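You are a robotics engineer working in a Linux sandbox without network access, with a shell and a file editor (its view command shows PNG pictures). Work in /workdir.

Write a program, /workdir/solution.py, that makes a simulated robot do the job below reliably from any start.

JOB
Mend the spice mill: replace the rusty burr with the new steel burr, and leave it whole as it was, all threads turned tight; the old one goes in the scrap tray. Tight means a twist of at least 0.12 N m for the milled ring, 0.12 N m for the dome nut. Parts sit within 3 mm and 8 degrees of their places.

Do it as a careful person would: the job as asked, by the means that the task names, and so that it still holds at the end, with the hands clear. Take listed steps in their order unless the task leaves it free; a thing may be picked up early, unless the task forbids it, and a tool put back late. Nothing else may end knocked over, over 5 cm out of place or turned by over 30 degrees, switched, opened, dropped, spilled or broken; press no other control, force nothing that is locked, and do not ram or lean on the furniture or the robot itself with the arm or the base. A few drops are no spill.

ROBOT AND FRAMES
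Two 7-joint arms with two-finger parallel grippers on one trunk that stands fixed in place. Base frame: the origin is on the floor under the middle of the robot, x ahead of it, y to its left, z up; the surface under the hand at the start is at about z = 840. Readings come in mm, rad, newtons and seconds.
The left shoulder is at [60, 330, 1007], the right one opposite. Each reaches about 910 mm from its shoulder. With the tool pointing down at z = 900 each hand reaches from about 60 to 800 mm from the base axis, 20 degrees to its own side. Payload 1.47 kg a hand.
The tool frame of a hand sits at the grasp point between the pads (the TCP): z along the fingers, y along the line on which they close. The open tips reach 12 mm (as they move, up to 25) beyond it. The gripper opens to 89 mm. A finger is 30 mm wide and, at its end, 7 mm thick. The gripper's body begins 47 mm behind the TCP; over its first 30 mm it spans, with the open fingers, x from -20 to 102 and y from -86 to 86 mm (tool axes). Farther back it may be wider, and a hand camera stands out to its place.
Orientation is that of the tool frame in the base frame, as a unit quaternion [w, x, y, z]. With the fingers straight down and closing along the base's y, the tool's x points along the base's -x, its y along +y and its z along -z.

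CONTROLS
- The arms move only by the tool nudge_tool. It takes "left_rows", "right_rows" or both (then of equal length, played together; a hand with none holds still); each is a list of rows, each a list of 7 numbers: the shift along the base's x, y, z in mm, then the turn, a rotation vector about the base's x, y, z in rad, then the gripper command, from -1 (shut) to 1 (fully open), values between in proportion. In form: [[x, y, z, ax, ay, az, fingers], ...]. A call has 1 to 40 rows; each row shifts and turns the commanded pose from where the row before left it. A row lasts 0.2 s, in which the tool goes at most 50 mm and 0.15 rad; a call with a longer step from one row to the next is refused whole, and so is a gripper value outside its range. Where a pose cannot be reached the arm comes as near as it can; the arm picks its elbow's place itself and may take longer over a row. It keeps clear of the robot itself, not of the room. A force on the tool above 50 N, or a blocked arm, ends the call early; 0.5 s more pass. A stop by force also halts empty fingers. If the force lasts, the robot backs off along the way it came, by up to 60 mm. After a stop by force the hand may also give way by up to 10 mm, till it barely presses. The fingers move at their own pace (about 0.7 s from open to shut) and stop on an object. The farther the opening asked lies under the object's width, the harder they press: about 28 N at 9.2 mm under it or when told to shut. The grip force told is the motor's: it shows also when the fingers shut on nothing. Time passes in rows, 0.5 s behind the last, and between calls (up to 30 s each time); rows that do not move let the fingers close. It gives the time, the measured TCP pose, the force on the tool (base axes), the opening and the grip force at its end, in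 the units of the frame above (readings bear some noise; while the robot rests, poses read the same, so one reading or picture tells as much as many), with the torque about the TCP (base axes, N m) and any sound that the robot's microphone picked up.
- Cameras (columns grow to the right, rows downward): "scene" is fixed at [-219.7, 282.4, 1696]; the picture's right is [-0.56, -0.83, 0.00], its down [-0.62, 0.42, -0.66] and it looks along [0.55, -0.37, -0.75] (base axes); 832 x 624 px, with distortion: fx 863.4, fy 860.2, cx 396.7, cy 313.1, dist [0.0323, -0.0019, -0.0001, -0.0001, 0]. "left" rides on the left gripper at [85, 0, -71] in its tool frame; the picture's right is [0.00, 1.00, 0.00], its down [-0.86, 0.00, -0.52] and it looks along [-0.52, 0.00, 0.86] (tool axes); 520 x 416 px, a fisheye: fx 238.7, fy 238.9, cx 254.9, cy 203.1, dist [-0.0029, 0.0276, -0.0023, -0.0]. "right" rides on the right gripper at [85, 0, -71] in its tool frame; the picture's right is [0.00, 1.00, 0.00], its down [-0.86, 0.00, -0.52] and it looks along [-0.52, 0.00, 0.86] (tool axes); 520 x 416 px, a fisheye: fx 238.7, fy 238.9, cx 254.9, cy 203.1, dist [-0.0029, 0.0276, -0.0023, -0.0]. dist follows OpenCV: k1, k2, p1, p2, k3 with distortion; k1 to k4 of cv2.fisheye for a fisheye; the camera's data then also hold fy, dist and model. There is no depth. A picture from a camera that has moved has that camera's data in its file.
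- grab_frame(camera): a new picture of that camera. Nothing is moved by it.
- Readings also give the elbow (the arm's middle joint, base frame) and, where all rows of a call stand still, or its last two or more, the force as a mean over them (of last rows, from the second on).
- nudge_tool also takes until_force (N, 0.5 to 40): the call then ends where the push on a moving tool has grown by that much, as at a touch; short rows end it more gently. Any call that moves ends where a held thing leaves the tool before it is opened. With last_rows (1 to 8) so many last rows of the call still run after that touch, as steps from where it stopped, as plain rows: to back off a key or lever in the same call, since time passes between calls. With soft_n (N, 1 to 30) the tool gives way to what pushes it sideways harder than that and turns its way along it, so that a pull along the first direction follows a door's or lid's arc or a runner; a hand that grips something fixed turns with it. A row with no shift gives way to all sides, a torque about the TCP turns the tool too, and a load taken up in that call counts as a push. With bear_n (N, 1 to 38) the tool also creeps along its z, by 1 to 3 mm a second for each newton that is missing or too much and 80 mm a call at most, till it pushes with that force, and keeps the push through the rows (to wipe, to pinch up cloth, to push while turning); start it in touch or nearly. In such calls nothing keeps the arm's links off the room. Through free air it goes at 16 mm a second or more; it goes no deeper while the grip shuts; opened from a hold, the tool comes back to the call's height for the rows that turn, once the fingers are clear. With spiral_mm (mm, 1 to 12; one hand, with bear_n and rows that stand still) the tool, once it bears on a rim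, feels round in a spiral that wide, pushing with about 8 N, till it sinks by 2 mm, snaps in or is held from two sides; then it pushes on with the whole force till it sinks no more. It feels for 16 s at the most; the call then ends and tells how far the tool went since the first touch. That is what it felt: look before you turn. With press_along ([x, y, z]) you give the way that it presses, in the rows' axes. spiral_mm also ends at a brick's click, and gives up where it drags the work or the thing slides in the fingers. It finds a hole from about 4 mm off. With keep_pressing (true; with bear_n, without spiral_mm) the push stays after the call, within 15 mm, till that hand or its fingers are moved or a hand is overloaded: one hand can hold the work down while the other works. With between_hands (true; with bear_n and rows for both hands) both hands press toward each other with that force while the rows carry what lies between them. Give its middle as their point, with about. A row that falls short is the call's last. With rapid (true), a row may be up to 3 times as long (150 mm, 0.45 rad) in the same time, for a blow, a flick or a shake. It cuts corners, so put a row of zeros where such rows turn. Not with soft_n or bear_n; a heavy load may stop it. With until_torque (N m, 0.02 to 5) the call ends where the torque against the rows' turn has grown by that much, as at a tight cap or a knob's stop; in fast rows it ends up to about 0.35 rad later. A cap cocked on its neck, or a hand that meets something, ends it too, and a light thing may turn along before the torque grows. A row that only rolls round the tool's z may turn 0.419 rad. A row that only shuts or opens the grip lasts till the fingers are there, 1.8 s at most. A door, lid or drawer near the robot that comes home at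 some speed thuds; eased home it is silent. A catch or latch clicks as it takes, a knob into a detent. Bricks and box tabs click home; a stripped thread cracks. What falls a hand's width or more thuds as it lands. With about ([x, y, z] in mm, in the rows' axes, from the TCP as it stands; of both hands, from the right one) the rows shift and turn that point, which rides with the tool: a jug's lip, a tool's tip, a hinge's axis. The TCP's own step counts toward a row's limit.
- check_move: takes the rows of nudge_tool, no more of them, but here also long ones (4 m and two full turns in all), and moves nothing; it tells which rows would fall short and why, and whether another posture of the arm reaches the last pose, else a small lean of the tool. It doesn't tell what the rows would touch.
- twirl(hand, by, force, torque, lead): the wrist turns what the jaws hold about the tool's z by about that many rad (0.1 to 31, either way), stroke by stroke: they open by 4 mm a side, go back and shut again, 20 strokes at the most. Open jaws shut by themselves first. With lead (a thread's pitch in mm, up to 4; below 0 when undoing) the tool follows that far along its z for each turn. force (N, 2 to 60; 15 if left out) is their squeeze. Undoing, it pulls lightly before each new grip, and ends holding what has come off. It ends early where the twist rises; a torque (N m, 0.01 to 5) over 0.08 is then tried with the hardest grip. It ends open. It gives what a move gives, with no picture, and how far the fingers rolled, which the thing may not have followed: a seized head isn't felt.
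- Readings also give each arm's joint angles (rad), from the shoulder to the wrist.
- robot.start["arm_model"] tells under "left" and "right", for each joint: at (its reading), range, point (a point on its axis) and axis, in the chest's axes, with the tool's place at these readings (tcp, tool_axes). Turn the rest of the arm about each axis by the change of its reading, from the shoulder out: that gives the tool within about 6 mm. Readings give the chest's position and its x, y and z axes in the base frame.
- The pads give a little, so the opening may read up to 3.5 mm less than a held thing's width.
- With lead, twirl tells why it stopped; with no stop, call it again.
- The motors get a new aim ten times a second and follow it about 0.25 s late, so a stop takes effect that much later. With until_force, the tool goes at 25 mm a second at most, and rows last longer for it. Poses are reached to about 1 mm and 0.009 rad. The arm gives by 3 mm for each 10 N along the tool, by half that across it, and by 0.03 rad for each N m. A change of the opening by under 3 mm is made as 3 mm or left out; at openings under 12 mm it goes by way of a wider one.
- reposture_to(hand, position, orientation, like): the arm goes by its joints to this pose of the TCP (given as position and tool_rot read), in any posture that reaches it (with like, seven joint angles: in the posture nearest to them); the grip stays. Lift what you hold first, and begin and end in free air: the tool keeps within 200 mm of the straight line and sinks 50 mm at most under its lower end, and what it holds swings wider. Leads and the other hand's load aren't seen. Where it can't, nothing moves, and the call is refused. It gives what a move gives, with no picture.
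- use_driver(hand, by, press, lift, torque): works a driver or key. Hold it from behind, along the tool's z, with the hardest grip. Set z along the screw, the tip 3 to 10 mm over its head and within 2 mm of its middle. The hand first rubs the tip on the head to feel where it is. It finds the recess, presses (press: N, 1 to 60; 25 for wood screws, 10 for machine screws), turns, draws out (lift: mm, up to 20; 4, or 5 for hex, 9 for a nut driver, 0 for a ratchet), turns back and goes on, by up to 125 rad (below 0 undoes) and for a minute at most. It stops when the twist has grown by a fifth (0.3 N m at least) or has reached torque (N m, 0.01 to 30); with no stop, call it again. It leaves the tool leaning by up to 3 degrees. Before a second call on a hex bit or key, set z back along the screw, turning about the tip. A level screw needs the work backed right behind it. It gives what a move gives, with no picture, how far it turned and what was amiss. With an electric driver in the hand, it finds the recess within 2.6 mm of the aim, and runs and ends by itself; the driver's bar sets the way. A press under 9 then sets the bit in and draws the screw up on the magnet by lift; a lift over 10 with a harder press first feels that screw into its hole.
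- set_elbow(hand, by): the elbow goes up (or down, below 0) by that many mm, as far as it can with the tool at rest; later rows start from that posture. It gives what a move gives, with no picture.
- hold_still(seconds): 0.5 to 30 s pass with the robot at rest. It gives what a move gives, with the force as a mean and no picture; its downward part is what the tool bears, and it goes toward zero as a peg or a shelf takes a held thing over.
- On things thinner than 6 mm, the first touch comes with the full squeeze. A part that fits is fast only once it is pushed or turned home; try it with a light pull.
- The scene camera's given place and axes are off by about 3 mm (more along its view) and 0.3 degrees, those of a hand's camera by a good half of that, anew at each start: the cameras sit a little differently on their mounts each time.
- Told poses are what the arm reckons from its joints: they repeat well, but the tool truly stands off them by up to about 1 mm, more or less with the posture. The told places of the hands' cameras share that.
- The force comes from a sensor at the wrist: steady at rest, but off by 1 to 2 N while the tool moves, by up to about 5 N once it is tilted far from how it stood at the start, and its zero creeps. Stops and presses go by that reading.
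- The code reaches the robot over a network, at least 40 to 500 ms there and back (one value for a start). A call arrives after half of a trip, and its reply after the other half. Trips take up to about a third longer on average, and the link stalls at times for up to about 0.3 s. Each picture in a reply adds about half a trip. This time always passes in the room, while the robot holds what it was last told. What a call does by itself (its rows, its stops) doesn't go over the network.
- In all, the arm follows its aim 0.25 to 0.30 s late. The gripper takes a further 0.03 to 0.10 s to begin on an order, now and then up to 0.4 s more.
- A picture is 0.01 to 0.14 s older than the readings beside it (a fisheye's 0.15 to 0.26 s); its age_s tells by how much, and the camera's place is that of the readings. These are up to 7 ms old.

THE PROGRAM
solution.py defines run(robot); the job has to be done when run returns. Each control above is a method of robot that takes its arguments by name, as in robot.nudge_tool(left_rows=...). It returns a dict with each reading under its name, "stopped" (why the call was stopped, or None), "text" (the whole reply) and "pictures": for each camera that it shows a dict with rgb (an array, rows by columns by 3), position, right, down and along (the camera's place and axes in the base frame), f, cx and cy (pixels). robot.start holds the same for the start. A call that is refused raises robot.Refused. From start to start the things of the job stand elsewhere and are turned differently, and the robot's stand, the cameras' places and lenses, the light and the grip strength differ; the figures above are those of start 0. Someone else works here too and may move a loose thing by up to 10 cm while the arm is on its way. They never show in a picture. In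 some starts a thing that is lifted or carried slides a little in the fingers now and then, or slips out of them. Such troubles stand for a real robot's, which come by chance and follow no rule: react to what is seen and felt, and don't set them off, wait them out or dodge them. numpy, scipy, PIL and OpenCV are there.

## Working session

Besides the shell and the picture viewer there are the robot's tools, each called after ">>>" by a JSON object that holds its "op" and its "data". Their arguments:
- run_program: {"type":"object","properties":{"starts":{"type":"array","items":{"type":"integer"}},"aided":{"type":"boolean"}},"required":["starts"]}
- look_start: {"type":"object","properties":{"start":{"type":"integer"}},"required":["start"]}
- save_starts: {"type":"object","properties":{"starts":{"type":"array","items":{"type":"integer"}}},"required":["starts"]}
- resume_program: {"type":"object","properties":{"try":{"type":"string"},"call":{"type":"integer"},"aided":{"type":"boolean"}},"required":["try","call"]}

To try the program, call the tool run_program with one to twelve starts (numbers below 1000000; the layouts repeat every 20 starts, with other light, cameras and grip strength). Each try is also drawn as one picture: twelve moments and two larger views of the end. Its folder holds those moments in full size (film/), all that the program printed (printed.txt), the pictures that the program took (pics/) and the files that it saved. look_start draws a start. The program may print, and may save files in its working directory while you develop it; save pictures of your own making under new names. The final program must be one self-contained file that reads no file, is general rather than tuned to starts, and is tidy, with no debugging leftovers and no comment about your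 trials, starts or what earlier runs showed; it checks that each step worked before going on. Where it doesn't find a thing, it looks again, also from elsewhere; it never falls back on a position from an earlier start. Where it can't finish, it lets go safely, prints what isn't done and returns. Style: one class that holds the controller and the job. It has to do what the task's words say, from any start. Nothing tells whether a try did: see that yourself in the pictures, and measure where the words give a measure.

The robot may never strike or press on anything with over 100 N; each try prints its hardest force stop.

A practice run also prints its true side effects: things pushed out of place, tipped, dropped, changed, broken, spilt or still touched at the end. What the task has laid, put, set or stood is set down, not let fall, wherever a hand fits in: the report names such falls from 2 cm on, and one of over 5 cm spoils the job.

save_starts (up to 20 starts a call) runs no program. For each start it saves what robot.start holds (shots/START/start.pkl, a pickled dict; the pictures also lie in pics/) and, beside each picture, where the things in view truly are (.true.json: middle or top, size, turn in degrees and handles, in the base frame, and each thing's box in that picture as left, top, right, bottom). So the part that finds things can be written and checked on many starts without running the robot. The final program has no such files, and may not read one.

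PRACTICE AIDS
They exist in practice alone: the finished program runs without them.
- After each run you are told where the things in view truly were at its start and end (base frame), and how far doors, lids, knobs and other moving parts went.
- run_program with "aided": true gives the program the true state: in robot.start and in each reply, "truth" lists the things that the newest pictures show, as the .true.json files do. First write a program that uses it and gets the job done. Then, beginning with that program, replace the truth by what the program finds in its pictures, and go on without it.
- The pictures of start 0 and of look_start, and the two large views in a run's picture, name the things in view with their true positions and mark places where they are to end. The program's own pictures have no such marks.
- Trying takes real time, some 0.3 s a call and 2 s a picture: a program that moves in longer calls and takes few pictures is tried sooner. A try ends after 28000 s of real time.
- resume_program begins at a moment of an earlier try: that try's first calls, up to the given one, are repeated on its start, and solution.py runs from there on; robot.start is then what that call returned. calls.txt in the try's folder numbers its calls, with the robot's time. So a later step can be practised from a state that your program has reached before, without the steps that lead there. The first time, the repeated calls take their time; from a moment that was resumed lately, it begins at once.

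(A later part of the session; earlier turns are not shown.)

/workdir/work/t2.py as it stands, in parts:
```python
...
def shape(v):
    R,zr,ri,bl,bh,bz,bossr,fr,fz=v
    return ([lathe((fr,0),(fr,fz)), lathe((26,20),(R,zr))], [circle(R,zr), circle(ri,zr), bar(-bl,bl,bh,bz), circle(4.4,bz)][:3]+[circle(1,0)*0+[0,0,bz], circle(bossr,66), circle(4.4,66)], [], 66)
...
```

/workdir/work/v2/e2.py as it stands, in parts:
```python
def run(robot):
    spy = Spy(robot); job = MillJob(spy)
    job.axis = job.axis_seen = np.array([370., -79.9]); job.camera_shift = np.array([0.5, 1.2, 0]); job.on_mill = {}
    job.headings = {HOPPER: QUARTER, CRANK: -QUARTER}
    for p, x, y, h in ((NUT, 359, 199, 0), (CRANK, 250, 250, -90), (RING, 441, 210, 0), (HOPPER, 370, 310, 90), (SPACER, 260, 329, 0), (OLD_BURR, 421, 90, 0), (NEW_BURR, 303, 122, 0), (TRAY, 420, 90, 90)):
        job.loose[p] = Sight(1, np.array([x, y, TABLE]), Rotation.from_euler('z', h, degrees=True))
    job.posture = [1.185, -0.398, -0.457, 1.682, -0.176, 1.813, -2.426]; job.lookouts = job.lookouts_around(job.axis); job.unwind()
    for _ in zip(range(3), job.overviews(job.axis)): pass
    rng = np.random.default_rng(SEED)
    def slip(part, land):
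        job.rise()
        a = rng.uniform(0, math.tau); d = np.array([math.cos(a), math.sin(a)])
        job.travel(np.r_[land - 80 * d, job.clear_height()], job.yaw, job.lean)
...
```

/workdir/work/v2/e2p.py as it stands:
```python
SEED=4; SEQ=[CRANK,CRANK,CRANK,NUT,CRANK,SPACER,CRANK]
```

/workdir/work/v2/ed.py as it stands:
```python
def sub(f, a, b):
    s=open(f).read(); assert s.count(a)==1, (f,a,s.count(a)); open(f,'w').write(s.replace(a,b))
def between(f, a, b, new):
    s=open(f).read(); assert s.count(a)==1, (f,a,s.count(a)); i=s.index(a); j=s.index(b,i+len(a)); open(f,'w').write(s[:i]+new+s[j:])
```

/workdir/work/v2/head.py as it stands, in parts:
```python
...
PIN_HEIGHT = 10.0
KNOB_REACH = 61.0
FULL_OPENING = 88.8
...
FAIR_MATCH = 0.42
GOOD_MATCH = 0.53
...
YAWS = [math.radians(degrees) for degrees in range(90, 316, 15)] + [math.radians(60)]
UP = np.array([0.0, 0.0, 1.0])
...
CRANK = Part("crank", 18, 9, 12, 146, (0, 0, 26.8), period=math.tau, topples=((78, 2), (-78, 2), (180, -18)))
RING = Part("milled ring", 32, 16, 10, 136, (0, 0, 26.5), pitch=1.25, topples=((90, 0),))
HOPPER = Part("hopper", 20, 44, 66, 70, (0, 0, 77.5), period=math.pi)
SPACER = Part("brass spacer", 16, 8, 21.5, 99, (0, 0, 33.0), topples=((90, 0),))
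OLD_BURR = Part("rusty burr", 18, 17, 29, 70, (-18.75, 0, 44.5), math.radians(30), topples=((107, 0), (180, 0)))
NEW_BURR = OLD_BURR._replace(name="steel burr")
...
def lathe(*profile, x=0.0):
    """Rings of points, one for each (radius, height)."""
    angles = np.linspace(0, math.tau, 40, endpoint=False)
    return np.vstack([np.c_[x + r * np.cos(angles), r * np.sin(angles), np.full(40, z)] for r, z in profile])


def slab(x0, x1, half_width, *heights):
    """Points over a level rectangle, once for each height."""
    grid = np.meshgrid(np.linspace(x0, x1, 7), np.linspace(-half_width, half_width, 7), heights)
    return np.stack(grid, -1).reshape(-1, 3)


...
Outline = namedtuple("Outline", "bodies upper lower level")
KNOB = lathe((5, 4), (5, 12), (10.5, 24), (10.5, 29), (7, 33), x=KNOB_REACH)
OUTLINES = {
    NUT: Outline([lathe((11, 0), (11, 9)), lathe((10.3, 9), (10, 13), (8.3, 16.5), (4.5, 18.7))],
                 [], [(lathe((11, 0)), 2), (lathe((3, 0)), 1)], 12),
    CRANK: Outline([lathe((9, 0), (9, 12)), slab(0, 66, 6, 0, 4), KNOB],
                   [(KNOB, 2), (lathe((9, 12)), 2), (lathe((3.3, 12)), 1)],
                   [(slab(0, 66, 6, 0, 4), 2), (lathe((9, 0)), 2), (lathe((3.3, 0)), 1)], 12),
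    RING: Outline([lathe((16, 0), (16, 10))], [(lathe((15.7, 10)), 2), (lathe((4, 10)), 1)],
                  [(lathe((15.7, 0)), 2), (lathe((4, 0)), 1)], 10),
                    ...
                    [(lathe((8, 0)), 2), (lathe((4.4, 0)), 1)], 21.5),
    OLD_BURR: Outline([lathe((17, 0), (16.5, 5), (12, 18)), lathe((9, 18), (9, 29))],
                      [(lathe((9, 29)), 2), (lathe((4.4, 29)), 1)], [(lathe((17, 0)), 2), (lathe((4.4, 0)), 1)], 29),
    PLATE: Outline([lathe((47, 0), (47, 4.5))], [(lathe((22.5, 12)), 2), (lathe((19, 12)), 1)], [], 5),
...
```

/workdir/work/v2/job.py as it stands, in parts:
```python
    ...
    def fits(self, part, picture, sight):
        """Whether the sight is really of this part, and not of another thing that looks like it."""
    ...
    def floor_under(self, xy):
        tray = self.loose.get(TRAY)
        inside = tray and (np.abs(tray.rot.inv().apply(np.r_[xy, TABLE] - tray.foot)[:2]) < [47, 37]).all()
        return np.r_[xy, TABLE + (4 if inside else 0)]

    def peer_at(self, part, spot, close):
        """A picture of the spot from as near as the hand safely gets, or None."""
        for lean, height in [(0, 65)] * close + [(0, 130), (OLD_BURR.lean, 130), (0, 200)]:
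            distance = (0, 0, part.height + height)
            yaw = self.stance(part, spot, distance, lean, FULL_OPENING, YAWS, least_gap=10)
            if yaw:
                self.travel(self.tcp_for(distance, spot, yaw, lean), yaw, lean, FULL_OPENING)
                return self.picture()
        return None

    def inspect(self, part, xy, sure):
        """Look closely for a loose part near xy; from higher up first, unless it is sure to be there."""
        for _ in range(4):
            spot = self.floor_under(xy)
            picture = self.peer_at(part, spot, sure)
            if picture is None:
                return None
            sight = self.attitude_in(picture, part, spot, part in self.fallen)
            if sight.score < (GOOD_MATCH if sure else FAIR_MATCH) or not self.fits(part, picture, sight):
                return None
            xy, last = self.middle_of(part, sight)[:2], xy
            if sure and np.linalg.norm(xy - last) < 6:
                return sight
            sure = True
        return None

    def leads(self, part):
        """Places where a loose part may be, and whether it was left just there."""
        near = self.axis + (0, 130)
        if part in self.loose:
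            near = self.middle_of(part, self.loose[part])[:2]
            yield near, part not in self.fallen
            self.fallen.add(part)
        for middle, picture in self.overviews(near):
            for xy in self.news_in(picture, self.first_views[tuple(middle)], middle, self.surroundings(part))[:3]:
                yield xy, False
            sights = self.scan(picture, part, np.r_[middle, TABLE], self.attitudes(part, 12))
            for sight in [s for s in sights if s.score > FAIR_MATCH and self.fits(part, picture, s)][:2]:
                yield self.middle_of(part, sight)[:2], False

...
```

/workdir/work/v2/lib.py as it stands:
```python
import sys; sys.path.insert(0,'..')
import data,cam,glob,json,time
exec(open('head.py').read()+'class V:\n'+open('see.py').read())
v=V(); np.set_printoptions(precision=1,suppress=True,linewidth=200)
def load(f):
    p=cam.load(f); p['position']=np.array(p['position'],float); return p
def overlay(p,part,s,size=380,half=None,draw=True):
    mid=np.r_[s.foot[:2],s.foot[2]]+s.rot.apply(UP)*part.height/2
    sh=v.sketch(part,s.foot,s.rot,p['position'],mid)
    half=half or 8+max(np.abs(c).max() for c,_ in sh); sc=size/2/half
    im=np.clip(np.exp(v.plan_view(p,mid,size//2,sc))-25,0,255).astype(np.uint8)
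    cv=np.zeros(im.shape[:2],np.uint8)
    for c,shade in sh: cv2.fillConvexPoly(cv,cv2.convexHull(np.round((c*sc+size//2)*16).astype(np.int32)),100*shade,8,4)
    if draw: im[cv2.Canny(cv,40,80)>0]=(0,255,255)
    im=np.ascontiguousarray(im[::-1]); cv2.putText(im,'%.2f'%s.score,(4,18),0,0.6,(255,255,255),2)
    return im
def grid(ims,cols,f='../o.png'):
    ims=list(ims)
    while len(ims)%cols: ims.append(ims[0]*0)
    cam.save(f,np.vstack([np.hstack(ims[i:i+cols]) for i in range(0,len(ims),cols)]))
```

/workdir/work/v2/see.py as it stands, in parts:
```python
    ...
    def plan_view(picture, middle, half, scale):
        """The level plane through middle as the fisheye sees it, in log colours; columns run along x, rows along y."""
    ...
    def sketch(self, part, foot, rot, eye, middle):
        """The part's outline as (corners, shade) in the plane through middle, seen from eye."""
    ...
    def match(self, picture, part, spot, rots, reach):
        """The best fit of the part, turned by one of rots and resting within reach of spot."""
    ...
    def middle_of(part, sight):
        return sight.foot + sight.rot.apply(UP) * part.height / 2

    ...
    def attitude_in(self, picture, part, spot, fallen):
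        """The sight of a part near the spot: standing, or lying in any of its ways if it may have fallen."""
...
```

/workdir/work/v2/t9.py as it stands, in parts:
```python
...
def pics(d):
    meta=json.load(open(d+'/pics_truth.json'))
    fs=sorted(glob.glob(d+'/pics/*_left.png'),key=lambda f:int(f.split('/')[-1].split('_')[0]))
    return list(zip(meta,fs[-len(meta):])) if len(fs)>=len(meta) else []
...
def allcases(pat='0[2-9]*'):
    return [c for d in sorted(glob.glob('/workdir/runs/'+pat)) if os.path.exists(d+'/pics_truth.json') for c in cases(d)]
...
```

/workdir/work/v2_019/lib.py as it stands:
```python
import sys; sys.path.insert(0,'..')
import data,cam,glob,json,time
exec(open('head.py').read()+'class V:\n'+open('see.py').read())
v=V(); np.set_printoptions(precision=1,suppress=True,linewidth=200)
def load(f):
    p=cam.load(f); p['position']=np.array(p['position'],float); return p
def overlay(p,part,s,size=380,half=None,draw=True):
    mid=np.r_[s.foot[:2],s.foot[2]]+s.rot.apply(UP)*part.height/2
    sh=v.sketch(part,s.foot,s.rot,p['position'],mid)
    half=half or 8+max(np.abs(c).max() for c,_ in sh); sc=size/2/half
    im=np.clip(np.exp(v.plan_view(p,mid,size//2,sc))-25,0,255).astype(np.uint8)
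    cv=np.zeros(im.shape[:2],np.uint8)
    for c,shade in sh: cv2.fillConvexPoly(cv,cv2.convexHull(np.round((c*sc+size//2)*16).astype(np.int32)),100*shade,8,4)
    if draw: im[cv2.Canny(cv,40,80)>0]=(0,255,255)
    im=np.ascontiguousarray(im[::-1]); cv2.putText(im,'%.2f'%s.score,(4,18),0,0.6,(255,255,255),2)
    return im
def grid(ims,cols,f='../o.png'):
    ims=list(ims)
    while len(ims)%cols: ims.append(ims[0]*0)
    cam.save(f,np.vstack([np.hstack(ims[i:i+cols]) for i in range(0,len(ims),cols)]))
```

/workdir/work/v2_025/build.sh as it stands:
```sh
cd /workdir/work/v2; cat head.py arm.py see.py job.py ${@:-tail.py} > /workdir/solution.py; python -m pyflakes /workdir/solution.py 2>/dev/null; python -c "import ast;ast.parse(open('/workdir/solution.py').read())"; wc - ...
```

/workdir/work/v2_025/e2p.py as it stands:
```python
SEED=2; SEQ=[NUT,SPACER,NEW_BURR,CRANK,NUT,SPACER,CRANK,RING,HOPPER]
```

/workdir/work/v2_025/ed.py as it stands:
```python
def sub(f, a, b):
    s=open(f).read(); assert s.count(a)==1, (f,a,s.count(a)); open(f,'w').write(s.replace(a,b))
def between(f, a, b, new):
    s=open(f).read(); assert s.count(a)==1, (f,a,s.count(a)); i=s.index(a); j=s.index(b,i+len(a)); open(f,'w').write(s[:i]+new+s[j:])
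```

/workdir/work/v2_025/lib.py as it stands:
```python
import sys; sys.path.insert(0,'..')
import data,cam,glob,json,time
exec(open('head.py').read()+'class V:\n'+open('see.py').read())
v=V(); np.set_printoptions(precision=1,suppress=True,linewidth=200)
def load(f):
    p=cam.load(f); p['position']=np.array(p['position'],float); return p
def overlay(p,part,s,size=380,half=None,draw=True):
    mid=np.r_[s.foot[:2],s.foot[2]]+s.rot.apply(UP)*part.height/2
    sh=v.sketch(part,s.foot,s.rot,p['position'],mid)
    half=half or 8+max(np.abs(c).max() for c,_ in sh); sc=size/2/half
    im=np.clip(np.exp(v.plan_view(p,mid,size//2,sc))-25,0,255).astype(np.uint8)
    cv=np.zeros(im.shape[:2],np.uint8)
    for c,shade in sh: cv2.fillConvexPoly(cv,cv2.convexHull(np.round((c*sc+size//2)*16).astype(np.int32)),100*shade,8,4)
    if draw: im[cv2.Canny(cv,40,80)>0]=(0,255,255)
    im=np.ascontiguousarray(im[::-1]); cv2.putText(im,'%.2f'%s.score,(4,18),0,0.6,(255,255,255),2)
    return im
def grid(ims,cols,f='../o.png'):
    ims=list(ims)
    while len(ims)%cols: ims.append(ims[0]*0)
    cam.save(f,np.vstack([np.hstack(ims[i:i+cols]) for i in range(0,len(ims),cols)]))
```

>>> {"op": "resume_program", "data": {"try": "020_start25", "call": 222, "aided": true}}

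```text
start 25: the program ran to its end; ended at 2094 s after 1120 calls; force stops 0; side effects: none; picture: runs/029_start25/film.png
truly, at the start (base frame, mm): new steel burr middle [303.0, 122.0, 854.0], turned -179.0 degrees; brass spacer middle [370.0, -80.0, 950.0], turned -90.0 degrees; mill hopper middle [370.0, -80.0, 943.0], turned -90.0 degrees; mill crank middle [370.0, -113.0, 1002.0], turned -90.0 degrees; milled ring middle [370.0, -80.0, 981.0], turned -90.0 degrees; dome nut middle [370.0, -80.0, 1007.0], turned -90.0 degrees; rusty burr middle [370.0, -80.0, 924.0], turned -90.0 degrees; scrap top [420.0, 90.0, 844.0], turned -90.0 degrees; spice mill base middle [370.0, -80.0, 923.0], turned -90.0 degrees; scrap tray middle [420.0, 90.0, 851.0], turned -90.0 degrees; walnut middle [602.0, 52.0, 857.0], turned -166.0 degrees; spice mill leaflet middle [313.0, -372.0, 840.0], turned -89.0 degrees; walnut middle [630.0, 103.0, 857.0], turned 86.0 degrees; nut bowl middle [630.0, 70.0, 859.0], turned 90.0 degrees; walnut middle [645.0, 61.0, 859.0], turned -31.0 degrees; orange half middle [600.0, 335.0, 871.0], turned 90.0 degrees
truly, at the end (base frame, mm): 

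 REAL crank 30 TRUE [251, 219] y-88 t0 z840 took TRUE [251, 218] y-88 t0 z860 -> 32
 crank 74 TRUE [311, 338] y23 t64 z835 FAIL RuntimeError('the time is up') TRUE [311, 338] y23 t64 z835FAIL RuntimeError('the time is up') TRUE [311, 338] y23 t64 z835
 dome nut 523 TRUE [372, 253] y-112 t156 z836 FAIL RuntimeError('the dome nut lies where the hand cannot take it') TRUE [372, 253] y-112 t156 z836FAIL RuntimeError('the time is up') TRUE [311, 338] y23 t64 z835
 brass spacer 820 TRUE [234, 156] y-36 t90 z838 took TRUE [300, 195] y-169 t180 z860 -> 93FAIL RuntimeError('the crank is not to be seen') TRUE [309, 340] y22 t65 z835
```

```bash
cd /workdir/work/v2; grep -n -B2 '## carry crank\|## carry dome' ../../runs/020_start25/log.txt | head -8 | cut -c1-170; cat > e.py <<'EOF'
from ed import *
sub('e2.py', 'job.on_mill = {}', 'job.on_mill = dict.fromkeys((OLD_BURR, SPACER, HOPPER, RING), 0.0)')
sub('e2.py', '(RING, 441, 210, 0), (HOPPER, 370, 310, 90), (SPACER, 260, 329, 0), (OLD_BURR, 421, 90, 0), ', '')
EOF
cp e2.py e2_full.py; python e.py; echo 'SEED=5; SEQ=[CRANK,CRANK,CRANK,NUT,CRANK,NUT,CRANK,NUT,CRANK]' > e2p.py; sh build.sh dev.py e2.py e2p.py
```

```text
82-73 136.7 set_down<park p 359.3 200.0 910.4 F 0.0 -0.6 -0.3 tz -0.02 w 33.2 q 1.07 2.0 
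83-   ## set_down [359.6 201.1 840. ] 4.43 0.00 -> True axis [370.1 -79.9] TRUE [370, -80] y-90 t0 z840 
84:   ## carry dome nut . -> None axis [370.1 -79.9] TRUE [359, 199] y2 t0 z840 
--
114-97 173.4 set_down<park p 249.5 250.5 905.9 F -0.1 0.1 -0.2 tz -0.01 w 29.9 q 1.25 -0.48 
115-   ## set_down [250.1 250.1 840. ] 1.57 0.00 -> True axis [370.1 -79.9] TRUE [370, -80] y-90 t0 z840 
116:   ## carry crank . -> None axis [370.1 -79.9] TRUE [250, 218] y-90 t0 z840 
--
1059 /workdir/solution.py
```

>>> {"op": "resume_program", "data": {"try": "020_start25", "call": 97, "aided": true}}

```text
start 25: the program ran to its end; ended at 2470 s after 1329 calls; force stops 0; side effects: none; picture: runs/030_start25/film.png
truly, at the start (base frame, mm): new steel burr middle [303.0, 122.0, 854.0], turned -179.0 degrees; brass spacer middle [370.0, -80.0, 950.0], turned -90.0 degrees; mill hopper middle [370.0, -80.0, 943.0], turned -90.0 degrees; mill crank middle [370.0, -113.0, 1002.0], turned -90.0 degrees; milled ring middle [370.0, -80.0, 981.0], turned -90.0 degrees; dome nut middle [370.0, -80.0, 1007.0], turned -90.0 degrees; rusty burr middle [370.0, -80.0, 924.0], turned -90.0 degrees; scrap top [420.0, 90.0, 844.0], turned -90.0 degrees; spice mill base middle [370.0, -80.0, 923.0], turned -90.0 degrees; scrap tray middle [420.0, 90.0, 851.0], turned -90.0 degrees; walnut middle [602.0, 52.0, 857.0], turned -166.0 degrees; spice mill leaflet middle [313.0, -372.0, 840.0], turned -89.0 degrees; walnut middle [630.0, 103.0, 857.0], turned 86.0 degrees; nut bowl middle [630.0, 70.0, 859.0], turned 90.0 degrees; walnut middle [645.0, 61.0, 859.0], turned -31.0 degrees; orange half middle [600.0, 335.0, 871.0], turned 90.0 degrees
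truly, at the end (base frame, mm): new steel burr middle [303.0, 122.0, 854.0], turned -179.0 degrees; brass spacer middle [370.0, -80.0, 950.0], turned -90.0 degrees; mill hopper middle [370.0, -80.0, 943.0], turned -90.0 degrees; mill crank middle [419.0, 349.0, 851.0], turned 18.0 degrees; milled ring middle [370.0, -80.0, 981.0], turned -90.0 degrees; dome nut middle [420.0, 210.0, 850.0], turned 6.0 degrees; rusty burr middle [370.0, -80.0, 924.0], turned -90.0 degrees; scrap top [420.0, 90.0, 844.0], turned -90.0 degrees; orange half middle [600.0, 335.0, 871.0], turned 90.0 degrees; orange half middle [600.0, 425.0, 871.0], turned 90.0 degrees; fruit board middle [600.0, 380.0, 847.0], turned 94.0 degrees; scrap tray middle [420.0, 90.0, 851.0], turned -90.0 degrees; walnut middle [630.0, 103.0, 857.0], turned 86.0 degrees; walnut middle [602.0, 52.0, 857.0], turned -166.0 degrees; nut bowl middle [630.0, 70.0, 859.0], turned 90.0 degrees; walnut middle [645.0, 61.0, 859.0], turned -31.0 degrees

 crank 33 TRUE [405, 412] y88 t162 z819 the crank slipped out of the fingers; taking it again
took TRUE [430, 378] y-178 t0 z860 -> 202
 crank 186 TRUE [321, 305] y3 t162 z819 FAIL RuntimeError('the time is up') TRUE [321, 305] y3 t162 z819FAIL RuntimeError('the time is up') TRUE [321, 305] y3 t162 z819
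 REAL dome nut 547 TRUE [379, 155] y24 t90 z838 took TRUE [281, 196] y-73 t0 z860 -> 82FAIL RuntimeError('the time is up') TRUE [321, 305] y3 t162 z819
 dome nut 823 TRUE [260, 194] y-60 t90 z837 took TRUE [340, 195] y18 t0 z860 -> 92FAIL RuntimeError('the time is up') TRUE [321, 305] y3 t162 z819
 dome nut 1101 TRUE [435, 158] y6 t0 z840 took TRUE [435, 158] y6 t0 z860 -> 35FAIL RuntimeError('the time is up') TRUE [419, 349] y18 t78 z834
```

```bash
cd /workdir/runs; f=030_start25/log.txt; awk '$1+0>=33 && $1+0<=235 {p=1} $1+0>235 {p=0} p' $f | grep '## \(insp\|stand\|grip\|set_d\|news\|after\|carry\|scan\)\|shut_on\|stopped' | grep -v RAISED | sed 's/axis \[[^]]*\]//' | cut -c1-190
```

```text
   ## after_slip -> None  TRUE [370, -80] y-90 t0 z840 
   ## inspect crank [430.9 273.4] False -> None  TRUE [405, 412] y88 t162 z819 
   ## news_in pic pic [350.  270.1] -> [[405.  381.1] [407.  447.1]]  TRUE [370, -80] y-90 t0 z840 
   ## inspect crank [405.  381.1] False -> S(0.72 [402.9 376.1 854.3] h87.0 t161)  TRUE [405, 412] y88 t162 z819 
62 255.4 shut_on<stand_up p 417.0 410.6 856.0 F -0.5 0.4 0.5 tz 0.01 w 86.9 q 1.3 0.29 
68 268.6 set_down<stand_up p 419.7 304.0 864.0 F 0.1 -0.5 0.1 tz 0.05 w 86.9 q 1.22 -1.24 stopped in row 9: FORCE
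   ## set_down [420.  300.1 840. ] 1.57 1.01 -> True  TRUE [370, -80] y-90 t0 z840 
   ## stand_up crank S(0.72 [402.9 376.1 854.3] h87.0 t161) -> None  TRUE [421, 313] y17 t78 z834 
   ## inspect crank [419.6 300.6] False -> S(0.67 [385.  318.7 848.8] h17.3 t80)  TRUE [421, 313] y17 t78 z834 
93 305.7 shut_on<stand_up p 420.9 309.5 857.4 F -0.2 -0.0 0.7 tz -0.03 w 82.7 q 1.53 -0.48 
95 309.0 rise<travel p 420.8 309.0 1040.2 F -0.1 0.6 -0.8 tz -0.02 w 66.0 q 1.42 -0.59 heard: thud | stopped in row 8: the held thing left the tool
   ## after_slip -> None  TRUE [370, -80] y-90 t0 z840 
   ## inspect crank [415.3 326.8] False -> None  TRUE [343, 267] y-131 t78 z834 
   ## news_in pic pic [350.  270.1] -> [[352.  296.1] [315.  247.1] [497.   50.1] [347.   71.1]]  TRUE [370, -80] y-90 t0 z840 
   ## inspect crank [352.  296.1] False -> S(0.60 [351.  301.6 849.1] h-130.6 t82)  TRUE [343, 267] y-131 t78 z834 
127 353.0 shut_on<stand_up p 346.0 265.2 857.4 F -0.1 0.4 0.8 tz -0.03 w 82.7 q 1.18 -0.01 
133 365.4 set_down<stand_up p 430.7 378.2 863.9 F 0.0 -0.1 -0.3 tz 0.04 w 82.7 q 1.21 -1.38 stopped in row 9: FORCE
   ## set_down [430.  370.1 840. ] 1.57 1.01 -> True  TRUE [370, -80] y-90 t0 z840 
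   ## stand_up crank S(0.60 [351.  301.6 849.1] h-130.6 t82) -> None  TRUE [430, 378] y-178 t0 z840 
   ## inspect crank [430.6 370.3] False -> S(0.70 [461.9 379.  840. ] h-177.5 t0)  TRUE [430, 378] y-178 t0 z840 
154 401.3 shut_on<grip p 462.2 378.9 866.9 F -0.3 0.2 -0.1 tz 0.0 w 18.0 q 1.32 0.31 
   ## grip crank S(0.70 [461.9 379.  840. ] h-177.5 t0) [3.19] -> True  TRUE [430, 378] y-178 t0 z840 
160 412.1 set_down<park p 420.9 300.9 867.1 F -0.4 0.5 0.2 tz -0.01 w 18.0 q 1.15 0.49 stopped in row 9: FORCE
   ## set_down [420.  300.1 840. ] 3.19 0.00 -> True  TRUE [370, -80] y-90 t0 z840 
   ## carry crank . -> None  TRUE [389, 299] y-178 t0 z840 
   ## inspect crank [420.6 300.9] True -> S(0.69 [420.5 300.4 840. ] h-177.5 t0)  TRUE [389, 299] y-178 t0 z840 
180 436.0 shut_on<grip p 420.3 300.4 866.9 F -0.1 0.1 -0.1 tz 0.0 w 18.0 q 1.21 0.55 
   ## grip crank S(0.69 [420.5 300.4 840. ] h-177.5 t0) [3.19] -> True  TRUE [389, 299] y-178 t0 z840 
   ## after_slip -> None  TRUE [370, -80] y-90 t0 z840 
   ## inspect crank [300.9 220.3] False -> None  TRUE [321, 305] y3 t162 z819 
   ## news_in pic pic [350.  270.1] -> [[289.  306.1] [350.  311.1] [491.   50.1] [211.   50.1]]  TRUE [370, -80] y-90 t0 z840 
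   ## inspect crank [289.  306.1] False -> None  TRUE [321, 305] y3 t162 z819 
   ## inspect crank [350.  311.1] False -> None  TRUE [321, 305] y3 t162 z819 
   ## inspect crank [491.   50.1] False -> None  TRUE [321, 305] y3 t162 z819 
   ## scan pic crank [350.  270.1 840. ] -> [S(0.53 [285.6 306.  840. ] h13.5 t0) S(0.47 [352.7 305.6 840. ] h-175.5 t0) S(0.44 [466.7  70.2 840. ] h110.3 t0) S(0.38 [558.6 349.2 840. ] h-82
```

```bash
cd /workdir/work/v2; cat > t12.py <<'EOF'
from t9 import *
ims=[]
P=pics('/workdir/runs/030_start25')
for m,f in P:
    if 'inspect' not in m['tag'] or not (186<m['n']<215 or 40<m['n']<55): continue
    p=load(f); along=np.array(p['along']); down=np.array(p['down'])
    x=-0.857*down-0.515*along; z=-0.515*down+0.857*along; tcp=p['position']-85*x+71*z
    s=v.attitude_in(p,CRANK,np.r_[tcp[:2],840.],True); print(m['n'],tcp,'%.2f'%s.score,s.foot,s.rot.as_euler('xyz',degrees=True))
    mid=np.r_[m['T']['mill crank'][0][:2],850.]
    sh=v.sketch(CRANK,s.foot,s.rot,p['position'],mid); size=300; sc=size/2/62
    im=np.clip(np.exp(v.plan_view(p,mid,size//2,sc))-25,0,255).astype(np.uint8)
    cv=np.zeros(im.shape[:2],np.uint8)
    for c,shade in sh: cv2.fillConvexPoly(cv,cv2.convexHull(np.round((c*sc+size//2)*16).astype(np.int32)),100*shade,8,4)
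    im[cv2.Canny(cv,40,80)>0]=(0,255,255); ims.append(im[::-1].copy())
grid(ims,4)
EOF
python t12.py
```

```text
47 [404.7 383.5 981.3] 0.72 [404.3 378.1 854.3] [180.  -19.5  87. ]
51 [403.3 382.  916.6] 0.72 [404.1 376.6 854.3] [180.  -19.5  87. ]
191 [300.2 219.8 982.2] 0.43 [332.4 259.3 852. ] [-88.5   2.  -89.6]
197 [335.9 258.2 916.6] 0.59 [287.9 302.1 856.3] [180.  -16.5   3. ]
206 [288.1 305.6 981.7] 0.61 [287.3 304.6 856.3] [180.  -16.5   3. ]
210 [286.3 303.9 917.4] 0.52 [286.7 304.  854.7] [180.  -18.    2.2]
```

View /workdir/work/o.png

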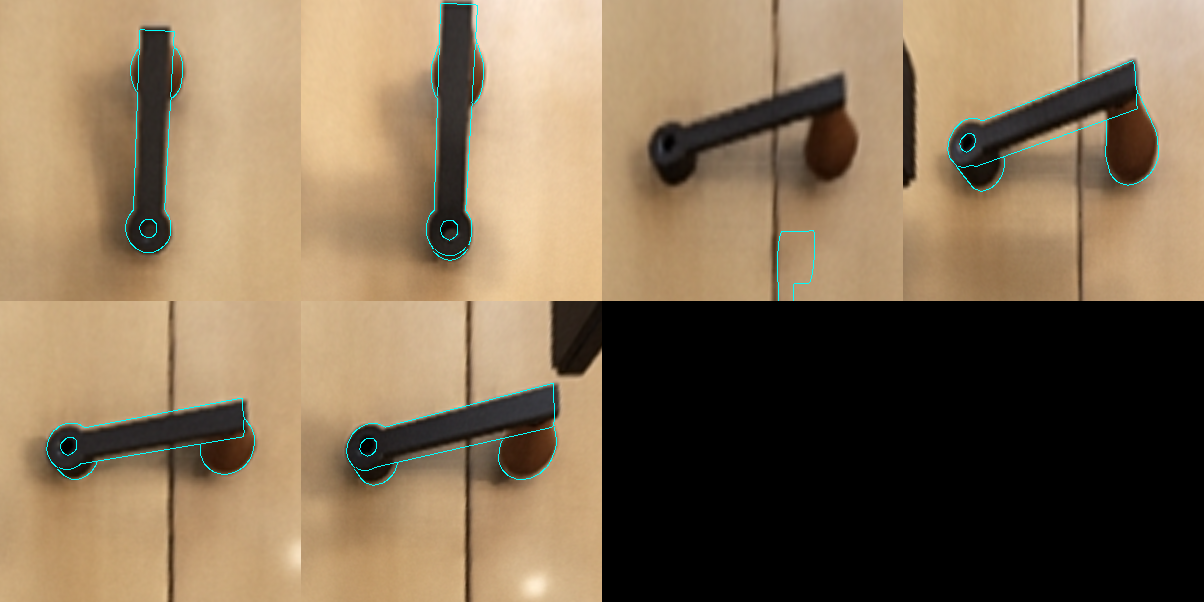

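```bash
cd /workdir/work/v2; cat > t13.py <<'EOF'
from t9 import *
C=[]; seen={}
for part,p,T,tcp,n in allcases('0[23]*'):
    if part is not CRANK or tcp[2]>940 or 60<T[2]<70: continue
    k=(T[2]//10,round(T[1]/30),n.split('/')[0] if T[2]==0 else 0); seen[k]=seen.get(k,0)+1
    if seen[k]>1 or (T[2]==0 and sum(c[2]==0 for c in C)>3): continue
    s=v.attitude_in(p,CRANK,np.r_[T[0][:2],840.],T[2]>0)
    if s.score>0.45: C.append((p,s,T[2],n))
print([(c[3],c[2]) for c in C])
def build(q):
    hw,th,ln,r0,z1,r1,z2,z3,r4,z4,kx,hr,hh=q
    K=lathe((r0,th),(r0,z1),(r1,z2),(r1,z3),(r4,z4),x=kx)
    OUTLINES[CRANK]=Outline([lathe((hr,0),(hr,hh)),slab(0,ln,hw,0,th),K],[(K,2),(lathe((hr,hh)),2),(lathe((3.3,hh)),1)],[(slab(0,ln,hw,0,th),2),(lathe((hr,0)),2),(lathe((3.3,0)),1)],12)
def score(q):
    build(q); out=[]
    for p,s,t,n in C:
        ax=np.cross(UP,s.rot.apply(UP)); rots=[s.rot]+[Rotation.from_rotvec(a*UP)*s.rot for a in (.012,-.012)]
        if t: rots+=[Rotation.from_rotvec(a*ax/np.linalg.norm(ax))*s.rot for a in (.03,-.03)]
        out.append(v.match(p,CRANK,np.r_[v.middle_of(CRANK,s)[:2],840.],rots,3).score)
    return np.array(out)
q=np.array([6,4,66,5,12,10.5,24,29,7,33,61,9,12.]); b=score(q); print(b.round(2).tolist())
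for step in (1,0.5):
  for i in range(len(q)):
    for d in (step,-step):
        while True:
            r=q.copy(); r[i]+=d; c=score(r)
            if c.mean()>b.mean()+0.001: q,b=r,c
            else: break
print(q,[round(float(x),2) for x in b])
EOF
time timeout 560 python t13.py
```

```text
[('25.25/171', 0), ('26.26/392', 0), ('26.27/374', 0), ('26.27/392', 78), ('26.27/448', 78), ('26.27/530', 78), ('26.28/371', 0), ('27.25/46', 78), ('28.25/45', 162), ('30.25/82', 78), ('30.25/210', 162)]
[0.6600000262260437, 0.6600000262260437, 0.6899999976158142, 0.6899999976158142, 0.7900000214576721, 0.7200000286102295, 0.6700000166893005, 0.6600000262260437, 0.8100000023841858, 0.6700000166893005, 0.5199999809265137]
[ 5.   3.5 68.   5.  12.  10.  22.  28.   7.5 32.  62.5  8.5 12. ] [0.84, 0.87, 0.87, 0.79, 0.85, 0.81, 0.86, 0.72, 0.84, 0.81, 0.84]
real	2m40.570s
user	2m38.076s
sys	0m2.589s
```

```bash
cd /workdir/work/v2; cat > e.py <<'EOF'
from ed import *
sub('head.py','KNOB_REACH = 61.0','KNOB_REACH = 62.5')
sub('head.py','KNOB = lathe((5, 4), (5, 12), (10.5, 24), (10.5, 29), (7, 33), x=KNOB_REACH)','KNOB = lathe((5, 3.5), (5, 12), (10, 22), (10, 28), (7.5, 32), x=KNOB_REACH)\nCRANK_ARM = slab(0, 68, 5, 0, 3.5)')
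between('head.py','    CRANK: Outline(','    RING: Outline','''    CRANK: Outline([lathe((8.6, 0), (8.6, 12)), CRANK_ARM, KNOB],
                   [(KNOB, 2), (lathe((8.6, 12)), 2), (lathe((3.3, 12)), 1)],
                   [(CRANK_ARM, 2), (lathe((8.6, 0)), 2), (lathe((3.3, 0)), 1)], 12),
''')
EOF
python e.py; cat > t14.py <<'EOF'
from t9 import *
C=[]; seen={}
for part,p,T,tcp,n in allcases('0[23]*'):
    if part not in (OLD_BURR,NEW_BURR) or (tcp[2]>960 and T[2]==0): continue
    k=(part.name,T[2]//10); seen[k]=seen.get(k,0)+1
    if seen[k]>(3 if T[2]==0 else 6): continue
    z=844. if T[3][0]>842 and T[2]<5 else 840.
    s=v.attitude_in(p,OLD_BURR,np.r_[T[0][:2],z],T[2]>0)
    if s.score>0.45: C.append((p,s,T[2],n,z))
print([(c[3],c[2]) for c in C])
def build(q):
    r0,r1,z1,r2,z2,rn,h,rh=q
    OUTLINES[OLD_BURR]=Outline([lathe((r0,0),(r1,z1),(r2,z2)),lathe((rn,z2),(rn,h))],[(lathe((rn,h)),2),(lathe((rh,h)),1)],[(lathe((r0,0)),2),(lathe((rh,0)),1)],29)
def score(q):
    build(q); out=[]
    for p,s,t,n,z in C:
        ax=np.cross(UP,s.rot.apply(UP)); rots=[s.rot]
        if t: rots+=[Rotation.from_rotvec(a*UP)*s.rot for a in (.03,-.03)]+[Rotation.from_rotvec(a*ax/np.linalg.norm(ax))*s.rot for a in (.05,-.05)]
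        out.append(v.match(p,OLD_BURR,np.r_[v.middle_of(OLD_BURR,s)[:2],z],rots,3).score)
    return np.array(out)
q=np.array([17,16.5,5,12,18,9,29,4.4]); b=score(q); print([round(float(x),2) for x in b])
for step in (1,0.5):
  for i in range(len(q)):
    if i==6: continue
    for d in (step,-step):
        while True:
            r=q.copy(); r[i]+=d; c=score(r)
            if c.mean()>b.mean()+0.001: q,b=r,c
            else: break
print(q,[round(float(x),2) for x in b])
grid([overlay(p,OLD_BURR,v.match(p,OLD_BURR,np.r_[v.middle_of(OLD_BURR,s)[:2],z],[s.rot],3),240,half=30) for p,s,t,n,z in C],5)
EOF
time timeout 560 python t14.py
```

```text
[('25.25/122', 0), ('25.25/150', 107), ('25.25/156', 107), ('26.26/30', 0), ('26.26/231', 0), ('26.26/237', 0), ('26.27/233', 0), ('26.28/237', 0), ('27.25/663', 107)]
[0.7, 0.52, 0.57, 0.72, 0.71, 0.71, 0.76, 0.76, 0.62]
[17.  16.5  6.  11.5 18.   8.5 29.   4.4] [0.71, 0.54, 0.59, 0.74, 0.71, 0.73, 0.77, 0.74, 0.63]
real	0m14.484s
user	0m14.117s
sys	0m0.534s
```

View /workdir/work/o.png

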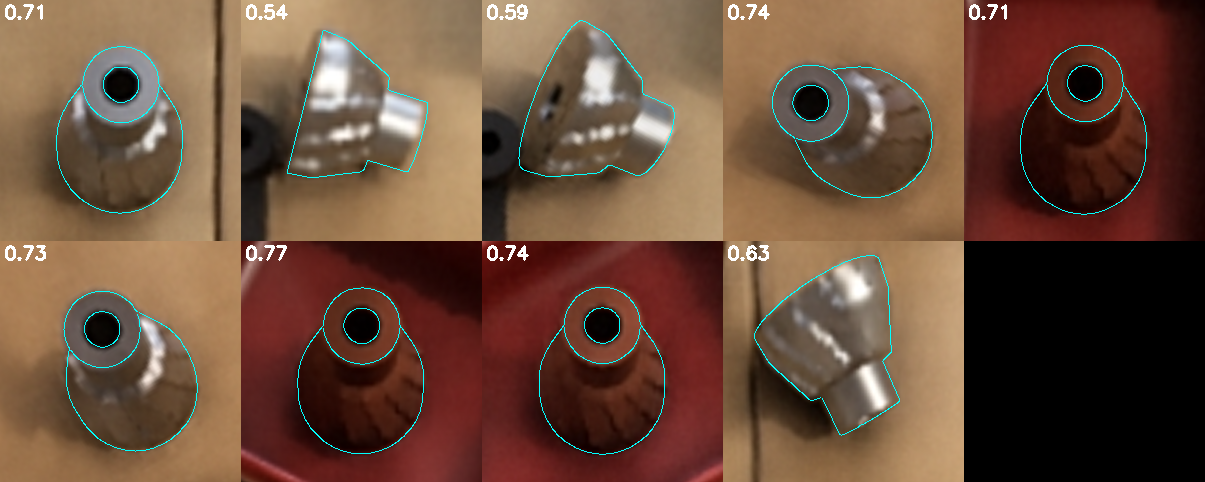

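```bash
cd /workdir/work/v2; cat > e.py <<'EOF'
from ed import *
sub('head.py','lathe((17, 0), (16.5, 5), (12, 18)), lathe((9, 18), (9, 29))],','lathe((17, 0), (16.5, 6), (11.5, 18)), lathe((8.7, 18), (8.7, 29))],')
sub('head.py','[(lathe((9, 29)), 2)','[(lathe((8.7, 29)), 2)')
sub('job.py','def peer_at(self, part, spot, close):','def peer_at(self, part, spot, close, yaws):')
sub('job.py','FULL_OPENING, YAWS, least_gap=10)','FULL_OPENING, yaws, least_gap=10)')
between('job.py','''        for _ in range(4):
            spot = self.floor_under(xy)''','    def leads(','''        yaws = YAWS
        for _ in range(5):
            spot = self.floor_under(xy)
            picture = self.peer_at(part, spot, sure, yaws)
            sight = picture and self.attitude_in(picture, part, spot, part in self.fallen)
            if not sight or sight.score < FAIR_MATCH or not self.fits(part, picture, sight):
                return None
            xy, last = self.middle_of(part, sight)[:2], xy
            if sure and sight.score < GOOD_MATCH:
                yaws = [yaw for yaw in yaws if abs(yaw - self.yaw) > 1.5]
            elif sure and np.linalg.norm(xy - last) < 6:
                return sight
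            sure = True
        return None

''')
sub('job.py','''"""Look closely for a loose part near xy; from higher up first, unless it is sure to be there."""''','''"""Look closely for a loose part near xy: from higher up first if not sure, from another side if in doubt."""''')
EOF
python e.py; sh build.sh dev.py
```

```text
1027 /workdir/solution.py
```

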